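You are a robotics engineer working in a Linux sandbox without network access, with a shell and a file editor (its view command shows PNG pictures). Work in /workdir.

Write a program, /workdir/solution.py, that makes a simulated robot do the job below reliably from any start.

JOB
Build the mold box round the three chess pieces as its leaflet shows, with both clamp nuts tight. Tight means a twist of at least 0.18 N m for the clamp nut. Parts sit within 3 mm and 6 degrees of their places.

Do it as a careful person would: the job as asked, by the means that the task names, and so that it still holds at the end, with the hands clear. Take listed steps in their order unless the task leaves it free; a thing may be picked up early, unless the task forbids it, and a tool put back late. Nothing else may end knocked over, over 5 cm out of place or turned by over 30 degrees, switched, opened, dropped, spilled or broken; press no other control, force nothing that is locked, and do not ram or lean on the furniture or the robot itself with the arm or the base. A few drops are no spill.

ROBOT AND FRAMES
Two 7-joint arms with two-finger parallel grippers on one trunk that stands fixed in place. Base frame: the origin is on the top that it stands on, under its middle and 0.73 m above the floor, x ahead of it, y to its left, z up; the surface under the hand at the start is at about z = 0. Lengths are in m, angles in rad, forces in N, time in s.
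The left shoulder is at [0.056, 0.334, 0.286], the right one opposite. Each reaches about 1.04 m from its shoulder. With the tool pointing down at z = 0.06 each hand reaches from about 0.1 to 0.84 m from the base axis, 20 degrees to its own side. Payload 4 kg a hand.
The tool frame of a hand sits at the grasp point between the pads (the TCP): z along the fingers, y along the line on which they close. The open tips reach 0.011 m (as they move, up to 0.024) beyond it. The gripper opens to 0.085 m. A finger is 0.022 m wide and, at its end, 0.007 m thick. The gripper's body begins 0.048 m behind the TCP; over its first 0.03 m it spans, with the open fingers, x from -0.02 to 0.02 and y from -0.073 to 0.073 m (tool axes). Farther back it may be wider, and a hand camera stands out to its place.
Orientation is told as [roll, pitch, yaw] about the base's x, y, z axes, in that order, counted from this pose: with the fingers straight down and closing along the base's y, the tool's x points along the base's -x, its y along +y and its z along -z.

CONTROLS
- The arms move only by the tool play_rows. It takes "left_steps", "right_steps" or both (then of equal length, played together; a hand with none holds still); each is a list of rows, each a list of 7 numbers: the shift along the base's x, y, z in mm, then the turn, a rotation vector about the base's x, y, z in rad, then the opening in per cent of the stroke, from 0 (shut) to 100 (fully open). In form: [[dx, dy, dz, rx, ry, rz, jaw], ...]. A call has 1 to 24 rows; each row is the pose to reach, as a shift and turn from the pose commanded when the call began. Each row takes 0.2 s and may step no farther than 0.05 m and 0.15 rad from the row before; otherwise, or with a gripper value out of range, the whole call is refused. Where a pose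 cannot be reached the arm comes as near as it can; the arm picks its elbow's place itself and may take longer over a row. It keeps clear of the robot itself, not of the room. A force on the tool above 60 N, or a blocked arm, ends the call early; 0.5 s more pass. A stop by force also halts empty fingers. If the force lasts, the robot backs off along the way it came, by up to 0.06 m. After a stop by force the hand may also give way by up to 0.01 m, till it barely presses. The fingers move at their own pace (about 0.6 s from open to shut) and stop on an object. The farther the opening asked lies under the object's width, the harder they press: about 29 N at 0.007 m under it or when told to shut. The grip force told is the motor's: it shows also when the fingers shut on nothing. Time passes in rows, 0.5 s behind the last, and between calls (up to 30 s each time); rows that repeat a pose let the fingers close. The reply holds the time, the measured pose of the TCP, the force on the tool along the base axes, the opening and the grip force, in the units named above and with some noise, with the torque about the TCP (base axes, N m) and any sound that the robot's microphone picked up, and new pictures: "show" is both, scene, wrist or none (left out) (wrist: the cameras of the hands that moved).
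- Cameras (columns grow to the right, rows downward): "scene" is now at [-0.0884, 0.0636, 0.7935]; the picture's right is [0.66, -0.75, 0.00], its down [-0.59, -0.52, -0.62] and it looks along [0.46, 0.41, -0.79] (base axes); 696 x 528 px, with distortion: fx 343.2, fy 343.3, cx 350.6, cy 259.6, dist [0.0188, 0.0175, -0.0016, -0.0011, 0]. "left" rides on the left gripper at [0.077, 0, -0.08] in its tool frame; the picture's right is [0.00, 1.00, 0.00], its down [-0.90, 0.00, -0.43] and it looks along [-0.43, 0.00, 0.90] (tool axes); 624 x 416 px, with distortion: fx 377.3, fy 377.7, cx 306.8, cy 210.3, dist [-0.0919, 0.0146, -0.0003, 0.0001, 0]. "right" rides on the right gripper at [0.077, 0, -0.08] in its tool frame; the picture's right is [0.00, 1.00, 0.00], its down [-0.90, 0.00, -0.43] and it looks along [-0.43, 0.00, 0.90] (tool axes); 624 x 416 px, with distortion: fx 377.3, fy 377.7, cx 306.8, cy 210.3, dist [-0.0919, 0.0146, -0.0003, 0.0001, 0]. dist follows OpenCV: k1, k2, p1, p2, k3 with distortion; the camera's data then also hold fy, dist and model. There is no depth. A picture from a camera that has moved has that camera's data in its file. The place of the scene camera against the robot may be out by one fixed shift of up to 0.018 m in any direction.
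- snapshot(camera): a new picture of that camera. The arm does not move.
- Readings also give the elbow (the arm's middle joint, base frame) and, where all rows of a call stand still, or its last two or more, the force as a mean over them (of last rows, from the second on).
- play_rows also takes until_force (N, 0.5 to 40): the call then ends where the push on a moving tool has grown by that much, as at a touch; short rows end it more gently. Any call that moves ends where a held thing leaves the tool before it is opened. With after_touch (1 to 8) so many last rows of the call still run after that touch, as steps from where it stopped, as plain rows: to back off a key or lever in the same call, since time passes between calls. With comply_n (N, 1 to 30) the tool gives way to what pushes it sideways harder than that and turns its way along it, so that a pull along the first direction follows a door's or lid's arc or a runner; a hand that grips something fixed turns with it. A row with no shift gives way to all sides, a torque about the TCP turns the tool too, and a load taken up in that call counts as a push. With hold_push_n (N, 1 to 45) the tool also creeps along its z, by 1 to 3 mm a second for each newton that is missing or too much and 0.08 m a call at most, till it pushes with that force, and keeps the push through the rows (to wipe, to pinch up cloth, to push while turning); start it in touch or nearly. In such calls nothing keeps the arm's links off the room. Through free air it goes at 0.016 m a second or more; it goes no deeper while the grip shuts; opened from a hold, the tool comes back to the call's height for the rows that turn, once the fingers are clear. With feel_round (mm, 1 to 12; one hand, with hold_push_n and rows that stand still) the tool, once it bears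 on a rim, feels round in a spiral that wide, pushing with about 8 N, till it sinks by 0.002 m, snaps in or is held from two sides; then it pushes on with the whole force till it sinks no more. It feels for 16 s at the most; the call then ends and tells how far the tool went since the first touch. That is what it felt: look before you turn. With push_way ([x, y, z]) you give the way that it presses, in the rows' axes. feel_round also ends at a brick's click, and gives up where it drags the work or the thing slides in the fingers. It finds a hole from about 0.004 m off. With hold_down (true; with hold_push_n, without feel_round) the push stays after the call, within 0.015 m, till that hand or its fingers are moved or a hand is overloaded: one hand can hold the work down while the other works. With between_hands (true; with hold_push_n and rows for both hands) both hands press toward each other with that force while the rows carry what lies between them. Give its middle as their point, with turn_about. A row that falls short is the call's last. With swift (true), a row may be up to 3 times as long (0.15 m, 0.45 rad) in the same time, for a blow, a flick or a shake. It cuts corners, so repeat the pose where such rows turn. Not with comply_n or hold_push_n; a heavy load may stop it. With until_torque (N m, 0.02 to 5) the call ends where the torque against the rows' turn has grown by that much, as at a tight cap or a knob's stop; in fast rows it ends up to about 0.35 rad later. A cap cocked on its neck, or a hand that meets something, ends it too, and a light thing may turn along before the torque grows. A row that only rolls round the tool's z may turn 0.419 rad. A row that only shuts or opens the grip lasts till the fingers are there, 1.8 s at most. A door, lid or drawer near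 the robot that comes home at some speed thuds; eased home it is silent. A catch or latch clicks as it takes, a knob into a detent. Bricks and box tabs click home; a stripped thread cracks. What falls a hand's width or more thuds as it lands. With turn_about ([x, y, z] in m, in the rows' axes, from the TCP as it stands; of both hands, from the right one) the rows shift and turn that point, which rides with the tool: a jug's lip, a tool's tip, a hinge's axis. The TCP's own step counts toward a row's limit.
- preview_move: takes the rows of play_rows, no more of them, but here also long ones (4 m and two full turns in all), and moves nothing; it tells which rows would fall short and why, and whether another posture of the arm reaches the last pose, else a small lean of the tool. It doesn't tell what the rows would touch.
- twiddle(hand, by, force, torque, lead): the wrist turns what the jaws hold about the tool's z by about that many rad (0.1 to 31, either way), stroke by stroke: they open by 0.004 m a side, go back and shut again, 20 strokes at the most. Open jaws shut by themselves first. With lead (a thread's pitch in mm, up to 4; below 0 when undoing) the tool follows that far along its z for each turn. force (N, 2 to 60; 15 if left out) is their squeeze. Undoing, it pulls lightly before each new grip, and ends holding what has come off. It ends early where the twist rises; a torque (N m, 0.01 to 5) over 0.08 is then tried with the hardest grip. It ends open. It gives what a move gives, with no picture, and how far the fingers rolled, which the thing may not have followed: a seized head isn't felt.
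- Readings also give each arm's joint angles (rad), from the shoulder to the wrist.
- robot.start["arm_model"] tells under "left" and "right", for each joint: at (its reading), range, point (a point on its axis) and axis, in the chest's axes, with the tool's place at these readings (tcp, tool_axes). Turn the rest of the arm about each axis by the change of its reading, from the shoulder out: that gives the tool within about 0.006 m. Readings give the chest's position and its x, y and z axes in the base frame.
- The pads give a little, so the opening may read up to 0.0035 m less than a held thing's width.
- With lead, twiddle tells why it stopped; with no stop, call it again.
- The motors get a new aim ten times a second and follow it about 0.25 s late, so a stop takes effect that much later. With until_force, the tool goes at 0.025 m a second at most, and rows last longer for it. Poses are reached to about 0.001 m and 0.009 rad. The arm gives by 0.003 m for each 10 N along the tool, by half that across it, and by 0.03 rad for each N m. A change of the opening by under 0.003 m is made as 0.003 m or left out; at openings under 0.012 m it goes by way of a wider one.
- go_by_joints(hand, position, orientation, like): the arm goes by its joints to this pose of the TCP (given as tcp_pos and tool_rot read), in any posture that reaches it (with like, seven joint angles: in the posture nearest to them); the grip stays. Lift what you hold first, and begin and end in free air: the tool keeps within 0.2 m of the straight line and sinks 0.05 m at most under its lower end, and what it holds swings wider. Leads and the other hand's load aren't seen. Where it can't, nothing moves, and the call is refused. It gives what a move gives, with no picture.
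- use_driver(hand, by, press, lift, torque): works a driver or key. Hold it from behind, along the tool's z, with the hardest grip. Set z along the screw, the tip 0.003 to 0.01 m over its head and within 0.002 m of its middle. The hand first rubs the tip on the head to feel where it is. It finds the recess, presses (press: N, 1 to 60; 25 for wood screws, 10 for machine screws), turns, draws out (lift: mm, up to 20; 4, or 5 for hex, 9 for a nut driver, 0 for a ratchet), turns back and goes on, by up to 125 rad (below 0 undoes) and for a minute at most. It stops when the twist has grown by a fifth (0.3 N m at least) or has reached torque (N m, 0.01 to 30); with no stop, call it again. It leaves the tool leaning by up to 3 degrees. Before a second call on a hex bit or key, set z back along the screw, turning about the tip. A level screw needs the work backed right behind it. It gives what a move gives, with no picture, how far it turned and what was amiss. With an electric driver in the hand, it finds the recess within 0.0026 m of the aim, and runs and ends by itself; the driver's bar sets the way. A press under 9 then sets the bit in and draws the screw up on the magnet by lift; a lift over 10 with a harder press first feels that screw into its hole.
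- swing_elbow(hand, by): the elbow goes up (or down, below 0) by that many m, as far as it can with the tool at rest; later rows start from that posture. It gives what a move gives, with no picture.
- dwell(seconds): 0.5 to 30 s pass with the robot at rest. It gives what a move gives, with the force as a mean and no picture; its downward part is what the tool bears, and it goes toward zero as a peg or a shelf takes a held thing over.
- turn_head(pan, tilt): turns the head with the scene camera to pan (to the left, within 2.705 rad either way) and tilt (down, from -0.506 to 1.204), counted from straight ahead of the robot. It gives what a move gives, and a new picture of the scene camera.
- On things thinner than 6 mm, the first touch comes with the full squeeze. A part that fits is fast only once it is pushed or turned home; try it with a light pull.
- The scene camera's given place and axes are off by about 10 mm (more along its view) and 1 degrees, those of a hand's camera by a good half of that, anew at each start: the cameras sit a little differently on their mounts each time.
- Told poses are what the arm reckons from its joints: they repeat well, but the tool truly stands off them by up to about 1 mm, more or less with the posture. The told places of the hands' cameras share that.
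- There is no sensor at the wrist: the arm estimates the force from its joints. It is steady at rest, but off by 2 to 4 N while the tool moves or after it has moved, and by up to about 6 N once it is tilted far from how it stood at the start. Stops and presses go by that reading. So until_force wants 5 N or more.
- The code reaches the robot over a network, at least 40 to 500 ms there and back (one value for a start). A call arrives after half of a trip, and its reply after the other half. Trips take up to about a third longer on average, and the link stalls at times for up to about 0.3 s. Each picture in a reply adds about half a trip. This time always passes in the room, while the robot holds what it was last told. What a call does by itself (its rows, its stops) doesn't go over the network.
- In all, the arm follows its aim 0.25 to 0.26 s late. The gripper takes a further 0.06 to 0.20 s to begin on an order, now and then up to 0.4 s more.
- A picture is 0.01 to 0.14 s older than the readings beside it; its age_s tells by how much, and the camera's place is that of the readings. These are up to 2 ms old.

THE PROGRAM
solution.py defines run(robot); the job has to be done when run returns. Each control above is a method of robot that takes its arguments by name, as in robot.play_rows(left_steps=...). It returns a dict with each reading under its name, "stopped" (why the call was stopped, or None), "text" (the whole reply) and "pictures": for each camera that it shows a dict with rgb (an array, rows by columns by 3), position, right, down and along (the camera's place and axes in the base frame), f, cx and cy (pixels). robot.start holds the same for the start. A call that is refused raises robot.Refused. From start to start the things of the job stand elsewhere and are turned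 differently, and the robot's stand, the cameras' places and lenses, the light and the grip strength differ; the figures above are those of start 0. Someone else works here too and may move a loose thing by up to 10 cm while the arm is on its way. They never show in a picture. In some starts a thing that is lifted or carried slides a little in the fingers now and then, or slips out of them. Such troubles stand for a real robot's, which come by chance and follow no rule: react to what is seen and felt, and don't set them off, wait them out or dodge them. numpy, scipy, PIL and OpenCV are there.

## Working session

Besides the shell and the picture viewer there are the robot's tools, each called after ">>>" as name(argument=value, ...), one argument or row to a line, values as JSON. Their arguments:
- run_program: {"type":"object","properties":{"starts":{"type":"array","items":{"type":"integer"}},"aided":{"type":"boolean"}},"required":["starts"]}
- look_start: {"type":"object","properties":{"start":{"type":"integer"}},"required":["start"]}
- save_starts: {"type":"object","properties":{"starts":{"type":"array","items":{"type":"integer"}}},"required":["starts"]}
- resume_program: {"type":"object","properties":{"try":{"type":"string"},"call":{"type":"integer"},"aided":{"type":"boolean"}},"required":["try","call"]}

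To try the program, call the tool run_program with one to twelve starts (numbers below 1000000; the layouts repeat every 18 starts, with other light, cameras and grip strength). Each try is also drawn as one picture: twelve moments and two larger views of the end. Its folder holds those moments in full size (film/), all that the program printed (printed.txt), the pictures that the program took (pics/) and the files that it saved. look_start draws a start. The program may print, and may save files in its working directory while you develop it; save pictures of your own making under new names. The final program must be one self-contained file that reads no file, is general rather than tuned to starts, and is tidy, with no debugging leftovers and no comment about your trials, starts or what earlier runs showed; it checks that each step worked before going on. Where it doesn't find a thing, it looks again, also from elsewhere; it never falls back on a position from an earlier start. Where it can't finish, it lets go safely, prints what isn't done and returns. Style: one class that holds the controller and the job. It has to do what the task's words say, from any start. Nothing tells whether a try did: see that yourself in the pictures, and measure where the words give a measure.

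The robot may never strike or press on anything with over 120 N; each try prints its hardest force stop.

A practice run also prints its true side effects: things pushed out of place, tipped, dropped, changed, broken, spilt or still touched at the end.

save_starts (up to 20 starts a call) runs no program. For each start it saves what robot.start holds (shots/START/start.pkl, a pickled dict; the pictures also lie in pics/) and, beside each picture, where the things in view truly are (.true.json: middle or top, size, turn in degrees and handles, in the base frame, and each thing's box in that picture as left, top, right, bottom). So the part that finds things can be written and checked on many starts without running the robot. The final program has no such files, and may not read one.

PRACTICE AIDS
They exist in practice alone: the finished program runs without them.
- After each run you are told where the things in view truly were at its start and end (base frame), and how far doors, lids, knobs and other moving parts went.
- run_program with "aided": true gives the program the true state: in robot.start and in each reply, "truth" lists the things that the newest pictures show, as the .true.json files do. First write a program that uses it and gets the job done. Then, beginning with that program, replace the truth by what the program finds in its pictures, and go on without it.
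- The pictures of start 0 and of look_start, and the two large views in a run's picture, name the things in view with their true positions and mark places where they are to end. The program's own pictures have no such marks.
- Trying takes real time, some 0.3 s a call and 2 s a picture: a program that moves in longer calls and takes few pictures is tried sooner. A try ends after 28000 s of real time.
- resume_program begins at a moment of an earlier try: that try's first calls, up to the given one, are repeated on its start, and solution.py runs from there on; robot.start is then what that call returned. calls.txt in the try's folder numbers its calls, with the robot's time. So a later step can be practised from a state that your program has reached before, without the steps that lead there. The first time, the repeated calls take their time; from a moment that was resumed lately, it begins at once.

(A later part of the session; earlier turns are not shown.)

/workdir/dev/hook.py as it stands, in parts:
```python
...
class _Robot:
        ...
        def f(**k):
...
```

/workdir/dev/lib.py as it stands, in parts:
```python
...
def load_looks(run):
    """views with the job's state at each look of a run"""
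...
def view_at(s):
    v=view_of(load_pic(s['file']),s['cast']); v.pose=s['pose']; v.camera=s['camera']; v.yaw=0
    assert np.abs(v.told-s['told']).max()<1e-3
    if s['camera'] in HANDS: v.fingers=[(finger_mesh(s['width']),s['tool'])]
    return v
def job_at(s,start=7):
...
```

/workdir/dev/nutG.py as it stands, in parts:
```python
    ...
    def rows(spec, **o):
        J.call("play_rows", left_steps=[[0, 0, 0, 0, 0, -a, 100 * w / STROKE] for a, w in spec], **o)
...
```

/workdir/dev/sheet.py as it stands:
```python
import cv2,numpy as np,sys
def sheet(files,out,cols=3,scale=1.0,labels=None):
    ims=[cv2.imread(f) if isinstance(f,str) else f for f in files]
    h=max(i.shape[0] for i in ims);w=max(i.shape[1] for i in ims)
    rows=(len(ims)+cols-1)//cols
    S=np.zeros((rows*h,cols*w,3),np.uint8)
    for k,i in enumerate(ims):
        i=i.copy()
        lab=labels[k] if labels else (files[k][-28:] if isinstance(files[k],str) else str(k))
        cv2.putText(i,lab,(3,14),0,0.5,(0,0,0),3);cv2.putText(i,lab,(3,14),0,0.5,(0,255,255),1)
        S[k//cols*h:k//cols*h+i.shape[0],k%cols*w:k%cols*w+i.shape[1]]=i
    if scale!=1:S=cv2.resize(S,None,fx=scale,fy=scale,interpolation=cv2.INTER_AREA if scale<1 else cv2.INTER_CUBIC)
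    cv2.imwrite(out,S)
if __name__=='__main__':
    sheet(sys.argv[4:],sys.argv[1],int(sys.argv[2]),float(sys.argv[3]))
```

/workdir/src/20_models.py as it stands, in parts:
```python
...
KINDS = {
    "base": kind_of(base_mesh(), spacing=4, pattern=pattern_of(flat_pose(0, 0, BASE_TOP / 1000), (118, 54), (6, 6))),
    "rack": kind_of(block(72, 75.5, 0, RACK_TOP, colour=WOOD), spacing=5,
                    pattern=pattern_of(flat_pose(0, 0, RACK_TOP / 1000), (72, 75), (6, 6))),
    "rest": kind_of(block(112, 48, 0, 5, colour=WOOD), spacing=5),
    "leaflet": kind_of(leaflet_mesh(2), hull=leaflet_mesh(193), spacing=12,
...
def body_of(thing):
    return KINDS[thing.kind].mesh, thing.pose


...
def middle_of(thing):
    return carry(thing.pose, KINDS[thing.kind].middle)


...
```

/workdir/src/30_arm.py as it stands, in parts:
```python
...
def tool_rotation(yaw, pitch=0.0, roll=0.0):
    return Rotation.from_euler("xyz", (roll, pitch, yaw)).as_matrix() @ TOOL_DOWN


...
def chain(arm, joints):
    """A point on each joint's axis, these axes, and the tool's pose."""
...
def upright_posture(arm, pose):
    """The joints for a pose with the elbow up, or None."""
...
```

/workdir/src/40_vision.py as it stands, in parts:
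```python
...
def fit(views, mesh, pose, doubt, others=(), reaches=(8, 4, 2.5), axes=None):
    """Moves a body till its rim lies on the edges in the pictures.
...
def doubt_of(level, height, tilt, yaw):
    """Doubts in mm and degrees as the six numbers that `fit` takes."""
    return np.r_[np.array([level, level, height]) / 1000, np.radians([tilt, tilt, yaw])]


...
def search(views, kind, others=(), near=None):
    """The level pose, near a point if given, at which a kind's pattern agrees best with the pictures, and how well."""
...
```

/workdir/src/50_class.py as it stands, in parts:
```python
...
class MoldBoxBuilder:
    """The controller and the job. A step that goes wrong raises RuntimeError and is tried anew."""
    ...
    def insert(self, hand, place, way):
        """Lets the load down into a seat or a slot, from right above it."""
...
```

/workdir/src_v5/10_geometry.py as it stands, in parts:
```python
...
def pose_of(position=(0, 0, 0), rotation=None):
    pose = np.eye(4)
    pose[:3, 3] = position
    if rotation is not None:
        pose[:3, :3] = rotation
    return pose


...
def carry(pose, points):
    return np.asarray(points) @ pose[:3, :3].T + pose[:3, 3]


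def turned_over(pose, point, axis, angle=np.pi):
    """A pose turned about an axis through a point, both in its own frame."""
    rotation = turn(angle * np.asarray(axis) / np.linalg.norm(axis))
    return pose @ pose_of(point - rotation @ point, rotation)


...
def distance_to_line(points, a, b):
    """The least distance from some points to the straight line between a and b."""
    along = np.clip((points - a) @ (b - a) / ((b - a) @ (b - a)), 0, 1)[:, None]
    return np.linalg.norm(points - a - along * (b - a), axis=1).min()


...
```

```bash
cd /workdir; cat > dev/t56.py <<'E'
# short wall: which way round, from single views
import sys,re; sys.path.insert(0,'/workdir/dev')
from lib import *
kind=KINDS['short wall']
for run in sorted(sum((glob.glob('/workdir/runs/'+a+'*') for a in sys.argv[1:]),[])):
    name=run.split('/')[-1]; txt=open(run+'/printed.txt').read()
    sets=re.findall(r'\[ *(\d+) .*SETTLE short wall \[(.*?)\] \[(.*?)\].*yaw (\S+) tilt (\S+)',txt)
    if not sets: continue
    L=[s for s in load_looks(name) if s['camera']!='scene']
    for n,p,a,yaw,tilt in sets:
        pose=pose_of(np.array(p.split(),float)/1000,Rotation.from_euler('xyz',np.array(a.split(),float),degrees=True).as_matrix())
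        k=[i for i,s in enumerate(L) if s['n']==int(n)][0]; out=[]
        for s in L[k-2:k+3]:
            v=view_at(s); J=job_at(s,int(name.split('start')[1])); m=carry(pose,kind.middle)
            others=[body_of(t) for t in J.things if not(t.kind=='short wall' and np.linalg.norm(middle_of(t)-m)<0.035)]
            rs=[fit([v],kind.mesh,q,doubt_of(2,0.3,0.5,2),others,(6,3,2.5,2.5),pose_of(m)) for q in (pose,turned_over(pose,kind.middle,(0,1,0),np.pi/2))]
            out.append('%.2f/%.2f(%d)'%(rs[0].miss,rs[1].miss,rs[0].count))
        print(name[:3],name[9:],n,'z',p.split()[2],'WRONG' if abs(int(yaw))==90 else 'right',' '.join(out))
E
python3 dev/t56.py 033 030
```

```text
030 103 311 z 3. right 0.24/0.24(243) 0.16/0.17(225) 0.26/0.27(278) 0.30/0.19(270) 0.31/0.33(434)
030 103 336 z 2.9 right 0.38/0.28(247) 0.21/0.21(247) 0.30/0.35(248) 0.33/0.55(268) 0.44/0.47(422)
030 103 359 z 2.5 right 0.34/0.39(249) 0.31/0.29(244) 0.30/0.36(248) 0.49/0.35(279) 0.51/0.46(453)
030 103 380 z 2.9 right 0.38/0.29(247) 0.22/0.21(248) 0.33/0.38(247) 0.49/0.35(279) 0.58/0.53(451)
030 103 402 z 2.8 right 0.29/0.27(247) 0.20/0.21(246) 0.30/0.34(247) 0.42/0.39(280) 0.50/0.47(455)
030 103 423 z 2.8 right 0.29/0.25(245) 0.21/0.22(247) 0.29/0.34(249) 0.33/0.54(268) 0.49/0.59(419)
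030 103 446 z 2.7 right 0.38/0.39(247) 0.37/0.27(247) 0.28/0.32(248) 0.47/0.38(279) 0.51/0.51(453)
030 103 467 z 3. WRONG 0.30/0.35(245) 0.22/0.21(248) 0.32/0.28(247) 0.28/0.36(269) 0.43/0.35(424)
030 103 489 z 2.9 right 0.29/0.27(246) 0.22/0.22(248) 0.27/0.31(247) 0.35/0.33(279) 0.53/0.46(453)
030 103 510 z 2.9 right 0.27/0.29(247) 0.22/0.21(248) 0.25/0.30(248) 0.37/0.35(278) 2.00/2.00(455)
030 103 527 z 2.7 right 0.21/0.28(234) 0.18/0.21(238) 0.24/0.21(235) 0.52/0.47(279) 0.48/0.48(453)
030 103 548 z 3.1 WRONG 0.24/0.28(245) 0.29/0.29(249) 0.22/0.18(247) 0.65/0.47(279) 0.31/0.30(453)
030 103 571 z 2.7 right 0.25/0.29(248) 0.27/0.40(244) 0.19/0.23(247) 0.22/0.20(258) 0.60/0.50(401)
030 103 592 z 2.6 WRONG 0.27/0.25(244) 0.25/0.28(249) 0.20/0.18(246) 0.71/0.46(280) 0.35/0.32(453)
030 103 615 z 2.5 right 0.26/0.29(248) 0.28/0.22(245) 0.19/0.22(247) 0.27/0.24(257) 0.58/0.46(399)
030 103 637 z 2.7 right 0.27/0.28(245) 0.26/0.25(249) 0.20/0.23(246) 0.41/0.64(268) 0.45/0.44(418)
030 103 660 z 2.7 right 0.24/0.28(247) 0.20/0.49(246) 0.16/0.19(247) 0.23/0.21(257) 0.46/0.48(399)
030 103 681 z 2.7 WRONG 0.38/0.25(246) 0.26/0.28(248) 0.21/0.18(247) 0.66/0.45(279) 0.34/0.33(453)
030 103 704 z 2.6 right 0.27/0.30(247) 0.26/0.43(245) 0.16/0.19(247) 0.27/0.25(258) 0.44/0.48(401)
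030 103 725 z 2.8 right 0.27/0.45(246) 0.28/0.26(248) 0.18/0.21(248) 0.33/0.54(268) 0.48/0.51(422)
030 103 748 z 2.6 right 0.27/0.30(248) 0.24/0.42(246) 0.20/0.22(247) 0.32/0.53(268) 0.56/0.52(422)
030 103 771 z 2.5 right 0.27/0.29(248) 0.25/0.43(246) 0.20/0.23(248) 0.17/0.14(257) 0.56/0.51(416)
030 103 792 z 3.1 WRONG 0.43/0.20(248) 0.25/0.26(247) 0.22/0.19(246) 0.81/0.40(279) 0.33/0.31(456)
030 103 815 z 2.6 right 0.24/0.26(248) 0.24/0.33(246) 0.19/0.23(248) 0.21/0.19(256) 0.54/0.46(400)
030 103 836 z 3.3 WRONG 0.43/0.25(246) 0.24/0.25(248) 0.22/0.18(247) 0.84/0.43(279) 0.30/0.30(455)
030 103 859 z 2.7 right 0.23/0.26(247) 0.23/0.26(245) 0.20/0.23(248) 0.35/0.31(263) 0.47/0.46(417)
030 103 880 z 2.8 right 0.24/0.29(246) 0.28/0.25(248) 0.20/0.23(247) 0.34/0.57(267) 0.51/0.50(421)
030 103 903 z 2.8 right 0.29/0.32(248) 0.26/0.28(245) 0.26/0.31(249) 0.29/0.24(263) 0.42/0.45(416)
030 103 924 z 3.2 WRONG 0.26/0.27(246) 0.22/0.24(248) 0.23/0.19(248) 0.72/0.39(279) 0.38/0.35(453)
030 103 947 z 2.6 right 0.29/0.32(247) 0.24/0.26(246) 0.20/0.23(247) 0.30/0.27(264) 0.48/0.49(413)
030 103 968 z 2.6 WRONG 0.26/0.21(245) 0.22/0.26(248) 0.24/0.21(248) 0.78/0.41(278) 0.33/0.31(453)
030 103 991 z 2.5 right 0.27/0.28(247) 0.23/0.26(246) 0.19/0.23(247) 0.39/0.33(264) 0.46/0.49(416)
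030 103 1012 z 2.7 WRONG 0.26/0.22(245) 0.25/0.27(248) 0.26/0.21(247) 0.16/0.15(257) 0.48/0.48(391)
030 106 246 z 26.2 right 1.57/1.59(144) 1.00/1.03(188) 0.39/0.41(165) 0.71/0.76(137) 0.76/0.93(182)
030 106 274 z 0. right 0.12/0.25(216) 0.27/0.30(231) 0.11/0.18(225) 0.38/0.46(182) 0.25/0.40(265)
030 106 300 z 3.1 right 0.23/0.25(224) 0.23/0.27(277) 0.28/0.31(277) 0.28/0.40(258) 0.44/0.42(399)
030 106 321 z 2.8 right 0.58/0.54(252) 0.17/0.19(251) 0.23/0.26(254) 0.40/0.61(260) 0.34/0.35(407)
030 106 341 z 2.7 right 0.60/0.53(250) 0.18/0.21(252) 0.21/0.24(252) 0.38/0.61(260) 0.33/0.34(406)
030 106 361 z 2.7 right 0.67/0.55(249) 0.18/0.21(253) 0.21/0.45(252) 0.44/0.60(260) 0.45/0.40(406)
030 106 381 z 2.5 right 0.57/0.53(250) 0.16/0.18(252) 0.23/0.26(253) 0.38/0.60(260) 0.33/0.34(407)
030 106 401 z 3.7 right 0.54/0.55(249) 0.20/0.17(256) 0.29/0.27(255) 0.28/0.38(260) 0.30/0.33(404)
030 106 420 z 2.6 right 0.29/0.36(250) 0.23/0.26(254) 0.14/0.16(253) 0.37/0.63(260) 0.35/0.36(408)
030 106 442 z 3.2 right 0.54/0.49(250) 0.16/0.17(254) 0.26/0.28(255) 0.35/0.71(260) 0.35/0.40(404)
030 106 462 z 3.1 right 0.26/0.52(251) 0.16/0.19(254) 0.26/0.29(253) 0.36/0.50(260) 0.33/0.34(404)
030 106 486 z 2.5 right 0.52/0.47(240) 0.16/0.19(241) 0.52/0.46(240) 0.40/0.58(260) 0.31/0.32(402)
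030 106 506 z 2.5 right 0.24/0.56(244) 0.33/0.39(237) 0.13/0.20(241) 0.20/0.28(271) 0.29/0.32(428)
030 106 527 z 2.5 right 0.15/0.19(252) 0.23/0.25(252) 0.30/0.24(249) 0.29/0.31(274) 0.76/0.37(286)
030 106 549 z 2.5 WRONG 0.16/0.22(253) 0.26/0.28(252) 0.27/0.21(248) 0.26/0.39(275) 0.34/0.37(443)
030 106 570 z 3.4 right 0.21/0.20(240) 0.16/0.13(241) 0.18/0.21(240) 0.50/0.68(272) 0.51/0.53(431)
030 106 591 z 3.1 right 0.30/0.13(252) 0.26/0.24(252) 0.21/0.30(249) 0.25/0.25(279) 0.28/0.26(445)
030 106 611 z 2.7 right 0.24/0.22(249) 0.23/0.16(254) 0.16/0.18(252) 0.52/0.75(273) 0.41/0.37(436)
030 106 631 z 2.9 WRONG 0.15/0.17(253) 0.23/0.26(253) 0.31/0.23(248) 0.75/0.39(285) 0.51/0.41(465)
030 106 652 z 3. right 0.18/0.21(254) 0.24/0.26(253) 0.29/0.23(249) 0.28/0.21(276) 0.32/0.39(438)
030 106 672 z 2.9 right 0.24/0.24(251) 0.24/0.18(253) 0.14/0.16(253) 0.45/0.14(285) 0.47/0.39(469)
030 106 694 z 2.6 right 0.30/0.19(255) 0.23/0.26(252) 0.23/0.20(250) 0.25/0.28(275) 0.25/0.26(440)
030 106 714 z 2.5 right 0.23/0.24(251) 0.31/0.22(254) 0.16/0.14(251) 0.66/0.41(283) 0.46/0.33(474)
030 106 734 z 2.7 right 0.27/0.21(253) 0.22/0.24(252) 0.36/0.22(249) 0.24/0.24(276) 0.68/0.41(285)
030 106 756 z 2.6 WRONG 0.29/0.20(255) 0.19/0.21(252) 0.30/0.22(249) 0.25/0.28(276) 0.66/0.44(286)
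030 106 778 z 2.6 WRONG 0.31/0.20(255) 0.23/0.25(252) 0.30/0.20(248) 0.24/0.20(277) 0.27/0.28(442)
030 106 798 z 2.7 WRONG 0.24/0.24(253) 0.27/0.19(253) 0.17/0.15(252) 0.66/0.44(285) 0.51/0.37(470)
030 106 818 z 2.9 WRONG 0.28/0.17(254) 0.25/0.28(252) 0.30/0.31(250) 0.18/0.22(249) 0.30/0.28(381)
030 106 840 z 2.8 right 0.25/0.19(254) 0.30/0.31(253) 0.22/0.21(251) 0.27/0.44(259) 0.29/0.23(403)
030 106 861 z 2.8 right 0.27/0.27(253) 0.22/0.20(252) 0.29/0.30(250) 0.22/0.37(261) 0.29/0.25(404)
030 106 884 z 2.8 right 0.23/0.25(242) 0.21/0.22(241) 0.30/0.32(241) 0.19/0.33(260) 0.29/0.31(405)
030 106 905 z 2.9 right 0.22/0.24(252) 0.32/0.34(255) 0.22/0.21(251) 0.25/0.41(260) 0.25/0.31(404)
030 106 926 z 2.8 right 0.23/0.21(252) 0.31/0.34(253) 0.24/0.20(252) 0.22/0.38(260) 0.28/0.32(405)
030 106 948 z 2.8 right 0.33/0.25(243) 0.20/0.19(241) 0.31/0.35(241) 0.22/0.46(261) 0.29/0.33(405)
030 106 968 z 2.7 right 0.26/0.27(252) 0.22/0.22(252) 0.30/0.32(252) 0.25/0.51(260) 0.28/0.29(406)
030 106 988 z 2.8 right 0.28/0.23(254) 0.26/0.22(252) 0.32/0.33(252) 0.25/0.38(260) 0.30/0.26(403)
030 106 1007 z 3.3 right 0.25/0.28(242) 0.31/0.33(243) 0.56/0.55(238) 0.21/0.22(251) 0.30/0.30(374)
030 106 1029 z 2.7 right 0.18/0.30(240) 0.29/0.28(241) 0.16/0.13(241) 0.42/0.36(250) 0.43/0.43(376)
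030 106 1050 z 2.6 right 0.30/0.32(251) 0.18/0.17(254) 0.32/0.35(251) 0.36/0.20(276) 0.46/0.39(446)
030 106 1071 z 2.7 right 0.25/0.26(253) 0.22/0.25(251) 0.22/0.24(254) 0.49/0.62(271) 0.53/0.43(436)
030 106 1092 z 2.5 right 0.24/0.26(253) 0.26/0.24(251) 0.57/0.47(251) 0.25/0.28(273) 0.28/0.37(444)
030 106 1113 z 3.1 right 0.25/0.22(253) 0.21/0.23(252) 0.23/0.26(252) 0.52/0.39(286) 0.50/0.48(468)
030 106 1135 z 3. right 0.24/0.25(252) 0.28/0.27(252) 0.63/0.38(254) 0.24/0.31(278) 0.48/0.71(273)
030 90 263 z 2.9 right 0.22/0.24(224) 0.12/0.15(243) 0.20/0.16(282) 0.26/0.32(263) 0.31/0.31(409)
030 90 284 z 3.4 right 0.11/0.12(253) 0.24/0.14(253) 0.21/0.21(250) 0.22/0.27(270) 0.34/0.36(429)
030 90 303 z 2.7 WRONG 0.12/0.22(252) 0.27/0.25(251) 0.28/0.22(251) 0.50/0.46(251) 0.25/0.23(383)Traceback (most recent call last):
  File "/workdir/dev/t56.py", line 14, in <module>
    v=view_at(s); J=job_at(s,int(name.split('start')[1])); m=carry(pose,kind.middle)
  File "/workdir/dev/lib.py", line 36, in view_at
    assert np.abs(v.told-s['told']).max()<1e-3
           ^^^^^^^^^^^^^^^^^^^^^^^^^^^^^^^^^^^
AssertionError
```

```bash
cd /workdir; python3 - <<'E'
import sys; sys.path.insert(0,'/workdir/dev')
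from lib import *
L=load_looks('033_start130')
sheet([s['file'] for s in L if s['n'] in (144,146,148,151)],'/workdir/v/t.jpg',2,1.0)
E
```

```text
(no output)
```

View /workdir/v/t.jpg

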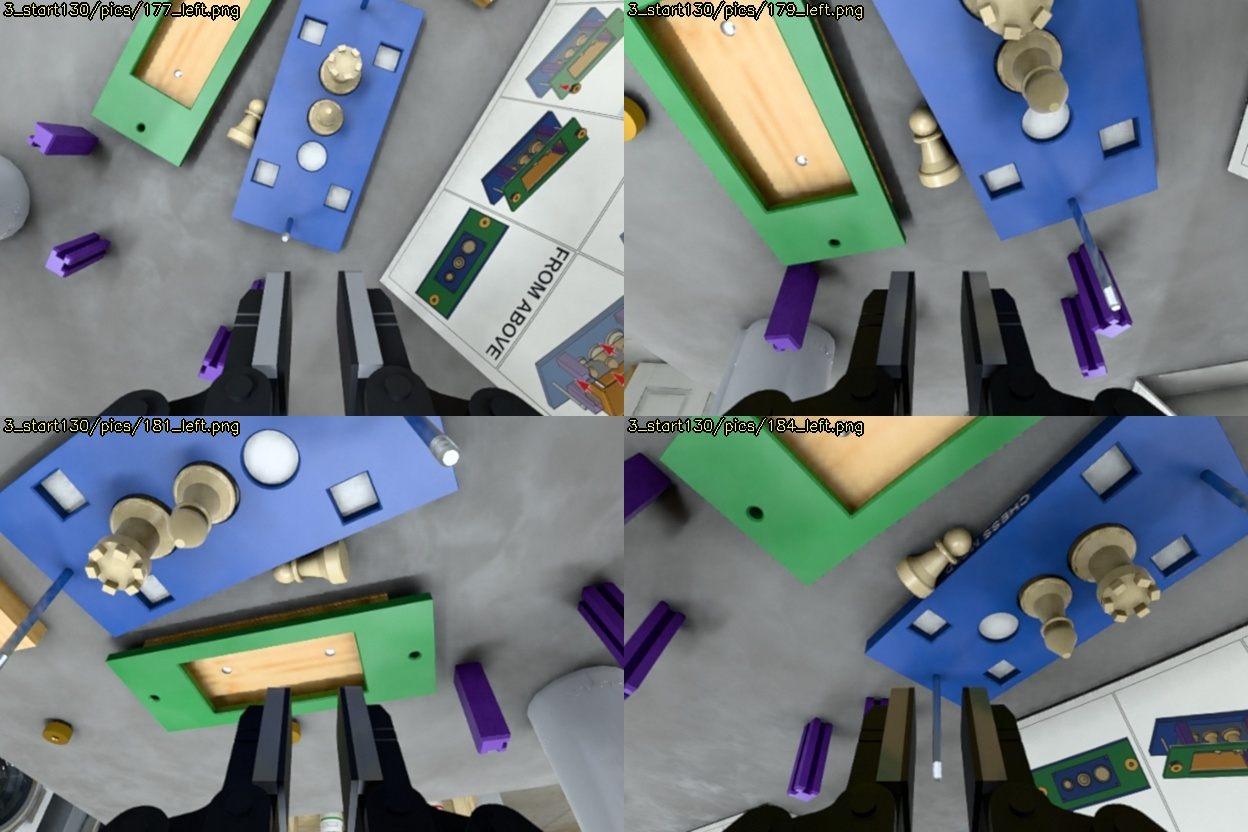

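```bash
cd /workdir; grep -hE "picked short wall width 0.0[56]" runs/0[23]*/printed.txt | awk '{for(i=1;i<=NF;i++) if($i=="width") print $(i+1)}' | sort | uniq -c; cat dev/t46.py | head -50; grep -nE "^\[(20[7-9]|2[1-9][0-9]|30[0-9]|31[0-9]) " runs/033_start127/printed.txt | grep -E "SETTLE|approached|stopped|TROUBLE|picked|delivered|shows" | cut -c1-260
```

```text
      7 0.0607
     75 0.0608
      2 0.0609
      4 0.0612
      7 0.0616
     12 0.0619
     18 0.062
     23 0.0621
      1 0.0624
      1 0.0629
from lib import *
from t48 import say
import os
from multiprocessing import Pool
RUNS=['029_start72','029_start73','029_start75','029_start76','029_start78','029_start80','029_start81','029_start82','029_start83','029_start84','029_start85','029_start87','026_start38','026_start41','026_start43']
def surveyed(run):
    for f in sorted(glob.glob(f'/workdir/runs/{run}/state_*.pkl')):
        J=job_of(run,int(f[-7:-4]))
        if len(J.area): return J
def case(i):
    rng=np.random.default_rng(i); J=surveyed(RUNS[i%len(RUNS)]); name=NAMES[rng.integers(len(NAMES))]; kind=KINDS[name]
    if not J.loose(name): return None
    # earlier steps done
    for seat in J.seats:
        if seat.kind==name: break
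        if J.loose(seat.kind): seat.part=J.loose(seat.kind)[0]; seat.part.pose=pose_at(seat)
    part=J.loose(name)[rng.integers(len(J.loose(name)))]; J.things=all_but(J.things,[part]); cloud=J.cloud(); home=part.pose[:3,3]*[1,1,0]
    for _ in range(2000):
        lean=name in('post','long wall','short wall') and rng.random()<0.5
        tilt={'rook':95.6,'bishop':101,'pawn':100,'post':90,'nut':rng.choice([0,180,90])}.get(name,90)-(rng.uniform(12,35) if lean else 0)
        R=turn((0,0,rng.uniform(0,6.28)))@turn((np.radians(tilt),0,0))@turn((0,0,0 if 'wall' in name else rng.integers(4)*np.pi/2))
        a=rng.uniform(0,6.28); d=np.array([np.cos(a),np.sin(a),0]); pose=None
        for s in np.arange(0,0.16,0.001):
            p=resting(kind,R,home+d*(0.11*('wall' in name))+(-d*(s-0.06) if 'wall' in name else d*s))
            pts=carry(p,kind.cloud); near=cloud[np.linalg.norm(cloud-pts.mean(0),axis=1)<0.08]
            g=KDTree(near).query(pts)[0].min() if len(near) else 1
            if g<0.0025: break
            pose=p
        else: pose=None if lean or rng.random()<0.9 else pose
        if pose is None: continue
        if lean:
            q=pts[KDTree(near).query(pts)[0].argmin()] if len(near) else None; low=pts[pts[:,2]<0.001].mean(0); mid=pts.mean(0)
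            if q is None or (q-mid)[:2]@(mid-low)[:2]<0 or q[2]>0.024: continue
        break
    else: return None
    J.settle(name,pose); part=J.things[-1]; seats=[s for s in J.seats if s.kind==name and not s.part]
    t=time.time()
    try: p=J.plan_for([part],seats) or J.plan_to_free(part)
    except RuntimeError: p=None
    return f'{i} {RUNS[i%len(RUNS)][9:]} {name} {show(pose)} {say(p)} {time.time()-t:.0f}s'
if __name__=='__main__':
    NAMES=sys.argv[1].split(','); ids=range(int(sys.argv[2])) if ',' not in sys.argv[2] else [int(x) for x in sys.argv[2].split(',') if x]
    with Pool(2) as P:
        for r in P.imap(case,ids):
            if r: print(r,flush=True)
197:[208 t512 c76 w561]    SOUND None 0, 0.0], [0.0, 0.0, 1.0]] | head pan, tilt: [0.86, 1.0] | heard: thud | stopped (right hand): the held thing left the tool; the commanded pose is now the measured one
198:[208 t512 c76 w561]    stopped go_by_joints stopped (right hand): the held thing left the tool; the commanded pose is now the measured one [0.3573, -0.0621, 0.415] [-0.6, 0.6, -0.9] 0.0
200:[208 t521 c76 w561] TROUBLE RuntimeError('the post slipped out of the fingers')
209:[221 t546 c78 w584] SETTLE post [ 272.3 -106.8   10.2] [-137.9  -89.8  134.3] astray err [0.9 0.4 0.1] yaw 48 tilt 90
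215:[223 t554 c80 w595]   shows post True [-0.8 -0.5  0. ] err [0.1 0.  0.1] yaw 48 tilt 90
217:[223 t554 c80 w596] approached post [ 0.272 -0.107] 3.97 right lean 40/50 w20  -> table [0.481 0.17  0.   ] tilt 0
218:[226 t560 c81 w600]   shows post True [ 0.6 -0.4 -0.1] err [ 0.6 -0.4  0. ] yaw 19 tilt 90
219:[227 t560 c81 w602]    stopped play_rows stopped in row 7 (right hand): the force on the tool changed by as much as was asked; the commanded pose now lies on the row's line, as far along as the tool got [0.2683, -0.1071, 0.0347] [-0.3, 0.4, 1.1] 0.0381
221:[227 t563 c81 w602] TROUBLE RuntimeError('the fingers did not get round the post')
235:[258 t627 c83 w649] SETTLE post [ 271.2 -107.1   10. ] [ 89.8   0.2 -93.7] astray err [-0.2  0.2  0.2] yaw -180 tilt 90
241:[261 t635 c85 w657]   shows post True [-0.2  0.1  0. ] err [-0.5  0.2  0.2] yaw -180 tilt 90
243:[261 t635 c85 w658] approached post [ 0.271 -0.107] 3.78 left lean 40/50 w20  -> table [0.481 0.17  0.   ] tilt 0
244:[264 t641 c85 w662]   shows post True [ 0.2  0.1 -0. ] err [-0.3  0.4  0.2] yaw -180 tilt 90
245:[265 t641 c85 w664]    stopped play_rows stopped in row 6 (left hand): the force on the tool changed by as much as was asked; the commanded pose now lies on the row's line, as far along as the tool got [0.2672, -0.1079, 0.0343] [0.9, 0.6, 0.2] 0.0381
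247:[265 t644 c85 w664] TROUBLE RuntimeError('the fingers did not get round the post')
258:[281 t678 c87 w690] SETTLE post [ 271.5 -107.2   10.2] [-110.8  -89.7  107.1] astray err [0.  0.  0.1] yaw 21 tilt 90
264:[284 t687 c88 w697]   shows post True [0.  0.3 0. ] err [0.  0.3 0.1] yaw 25 tilt 90
266:[284 t687 c89 w697] approached post [ 0.271 -0.107] 3.74 left lean 40/50 w20  -> table [0.481 0.17  0.   ] tilt 0
267:[287 t693 c89 w701]   shows post True [-0.  -0.2 -0.2] err [0.  0.1 0.1] yaw 1 tilt 90
268:[288 t693 c89 w703]    stopped play_rows stopped in row 6 (left hand): the force on the tool changed by as much as was asked; the commanded pose now lies on the row's line, as far along as the tool got [0.2676, -0.107, 0.0347] [1.5, -0.3, -1.0] 0.0381
270:[288 t695 c89 w703] TROUBLE RuntimeError('the fingers did not get round the post')
281:[307 t735 c91 w735] SETTLE post [ 202.2 -102.7   10.4] [ 98.5 -88.7  77.9] astray err [-0.3  0.1  0.3] yaw -8 tilt 90
287:[309 t741 c92 w741]   shows post True [ 0.8 -0.1 -0. ] err [0.4 0.  0.3] yaw -7 tilt 90
289:[309 t741 c92 w741] approached post [ 0.203 -0.103] 3.77 left lean 40/50 w20  -> table [0.481 0.17  0.   ] tilt 0
290:[312 t747 c92 w745]   shows post True [-0.3 -0.2 -0. ] err [ 0.1 -0.1  0.3] yaw -8 tilt 90
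292:[315 t754 c92 w750] picked post width 0.02 grip [-17.2   0.2  37.7] [180.   50.4 179.8]
```

```bash
cd /workdir; cat > dev/t57.py <<'E'
import sys,re; sys.path.insert(0,'/workdir/dev')
from lib import *
J=MoldBoxBuilder(SimpleNamespace(start=pickle.load(open('/workdir/shots/0/start.pkl','rb'))))
MAST=np.linspace((-0.05,0,0.3),(-0.05,0,0.8),17); rows=[]
for f in sorted(glob.glob('/workdir/runs/0[23]*/printed.txt')):
    lines=open(f).read().split('\n')
    for i,l in enumerate(lines):
        m=re.search(r'^\[ *(\d+).*travel (\w+) \[(.*?)\] \[(.*?)\] J \[(.*?)\]',l)
        if m:
            h=m[2]; p,a,q=(np.array(m[k].split(),float) for k in (3,4,5)); pose=pose_of(p,tool_rotation(*a[::-1]))
            if abs(p[1])>0.45 or p[0]>0.35: continue
            e,w=chain(J.arms[h],q)[0][[3,5]]; u=upright_posture(J.arms[h],pose)
            du=distance_to_line(MAST,*chain(J.arms[h],u)[0][[3,5]]) if u is not None else 9
            rows.append((du,distance_to_line(MAST,e,w),f.split('/')[-2],m[1],h,p,q[:3],lines[i+1].split(']',1)[-1][:24]))
for r in sorted(rows,key=lambda r:r[0])[:30]: print('%.3f %.3f'%r[:2],*r[2:])
print('actual least',np.sort([r[1] for r in rows])[:20].round(3))
print('picks',[(round(r[0],3),r[2][9:]) for r in sorted(rows,key=lambda r:r[0]) if 'measure' in r[-1] or 'shows' in r[-1]][:15])
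E
python3 dev/t57.py; python3 dev/t46.py rook,bishop,pawn 120 > v/t46_before.txt; grep -c NONE v/t46_before.txt; wc -l v/t46_before.txt
```

```text
0.032 0.016 026_start44 1022 left [-0.074 -0.152  0.281] [ 1.71  0.66 -0.58]  travel left [-0.102  0.
0.033 0.072 033_start123 156 left [ 0.154 -0.094  0.148] [ 1.7   0.99 -0.22]  delivered pawn table [1
0.035 0.054 031_start116 145 right [0.198 0.204 0.174] [ 1.74  0.9  -0.12]  delivered post table [2
0.044 0.048 033_start128 288 left [ 0.143 -0.12   0.133] [ 1.77  0.94 -0.04]    shows short wall True
0.046 0.015 033_start121 132 right [-0.102  0.196  0.305] [ 1.67  0.67 -0.74]  unwind right [ 1.09  0.
0.047 0.045 030_start96 150 left [ 0.184 -0.065  0.157] [1.78 0.91 0.01]  delivered post table [2
0.058 0.078 026_start51 134 right [0.161 0.048 0.139] [ 1.61  0.7  -0.19]    shows pawn True [ 1. 
0.060 0.027 029_start85 239 right [0.062 0.161 0.169] [1.94 0.64 0.35]  unwind right [ 1.18  0.
0.061 0.045 030_start105 459 left [ 0.2   -0.094  0.146] [1.78 0.96 0.09]  delivered post table [2
0.061 0.035 029_start85 247 right [0.089 0.154 0.181] [1.94 0.58 0.34]  measure post True [ 93.
0.079 0.071 029_start85 191 right [0.092 0.151 0.155] [1.72 0.62 0.06]  unwind right [ 1.18  0.
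0.082 0.120 029_start85 214 right [0.098 0.15  0.155] [ 1.4   0.67 -0.45]  unwind right [ 1.14  0.
0.083 0.099 029_start85 177 right [0.042 0.232 0.14 ] [ 1.5   0.59 -0.25]  measure post True [ 44.
0.094 0.088 026_start44 1093 left [ 0.127 -0.133  0.201] [1.72 0.44 0.14]  travel left [0.262 0.05
0.096 0.121 033_start121 191 right [0.317 0.182 0.146] [ 1.54  0.93 -0.14]  examined ['pawn'] [0.55
0.098 0.057 033_start125 271 right [-0.115  0.213  0.224] [ 1.66  1.06 -1.31]  SWING refused right [ 0
0.100 0.126 033_start121 682 right [0.323 0.172 0.146] [ 1.52  0.92 -0.15]  travel right [0.323 0.1
0.100 0.126 033_start121 684 right [0.323 0.172 0.146] [ 1.52  0.92 -0.15]  travel right [0.323 0.1
0.100 0.126 033_start121 686 right [0.323 0.172 0.146] [ 1.52  0.92 -0.15]  examined ['pawn'] [0.55
0.101 0.107 033_start128 263 left [ 0.131 -0.114  0.145] [ 1.55  0.55 -0.08]  travel left [ 0.179 -0.
0.106 0.135 033_start128 284 left [ 0.137 -0.109  0.137] [ 1.31  0.6  -0.42]  travel left [ 0.174 -0.
0.114 0.125 031_start119 124 left [ 0.061 -0.142  0.181] [ 1.45  0.51 -0.18]  measure post True [  62
0.115 0.146 033_start121 208 right [0.342 0.22  0.146] [ 1.48  0.97 -0.16]  travel right [0.342 0.2
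0.115 0.146 033_start121 210 right [0.342 0.22  0.146] [ 1.48  0.97 -0.16]  travel right [0.342 0.2
0.115 0.147 033_start121 212 right [0.342 0.22  0.146] [ 1.48  0.98 -0.15]  examined ['pawn'] [0.57
0.116 0.140 029_start83 131 left [ 0.064 -0.141  0.181] [ 1.3   0.54 -0.41]  measure post True [  62
0.117 0.144 033_start131 401 left [ 0.152 -0.149  0.145] [ 1.37  0.64 -0.31]  unwind left [ 1.16  0.2
0.119 0.161 033_start121 703 right [0.348 0.204 0.146] [ 1.42  0.96 -0.22]  travel right [0.348 0.2
0.119 0.160 033_start121 705 right [0.348 0.204 0.146] [ 1.42  0.96 -0.23]  travel right [0.348 0.2
0.119 0.162 033_start121 707 right [0.348 0.204 0.146] [ 1.42  0.97 -0.23]  examined ['pawn'] [0.58
actual least [0.015 0.016 0.027 0.035 0.045 0.045 0.048 0.054 0.057 0.071 0.072 0.078 0.087 0.088 0.094 0.097 0.099 0.107 0.107 0.11 ]
picks [(np.float64(0.044), '128'), (np.float64(0.058), '51'), (np.float64(0.061), '85'), (np.float64(0.083), '85'), (np.float64(0.114), '119'), (np.float64(0.116), '83'), (np.float64(0.124), '126'), (np.float64(0.125), '36'), (np.float64(0.125), '108'), (np.float64(0.125), '90'), (np.float64(0.126), '72'), (np.float64(0.127), '122'), (np.float64(0.129), '119'), (np.float64(0.13), '83'), (np.float64(0.134), '122')]
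6
119 v/t46_before.txt
```

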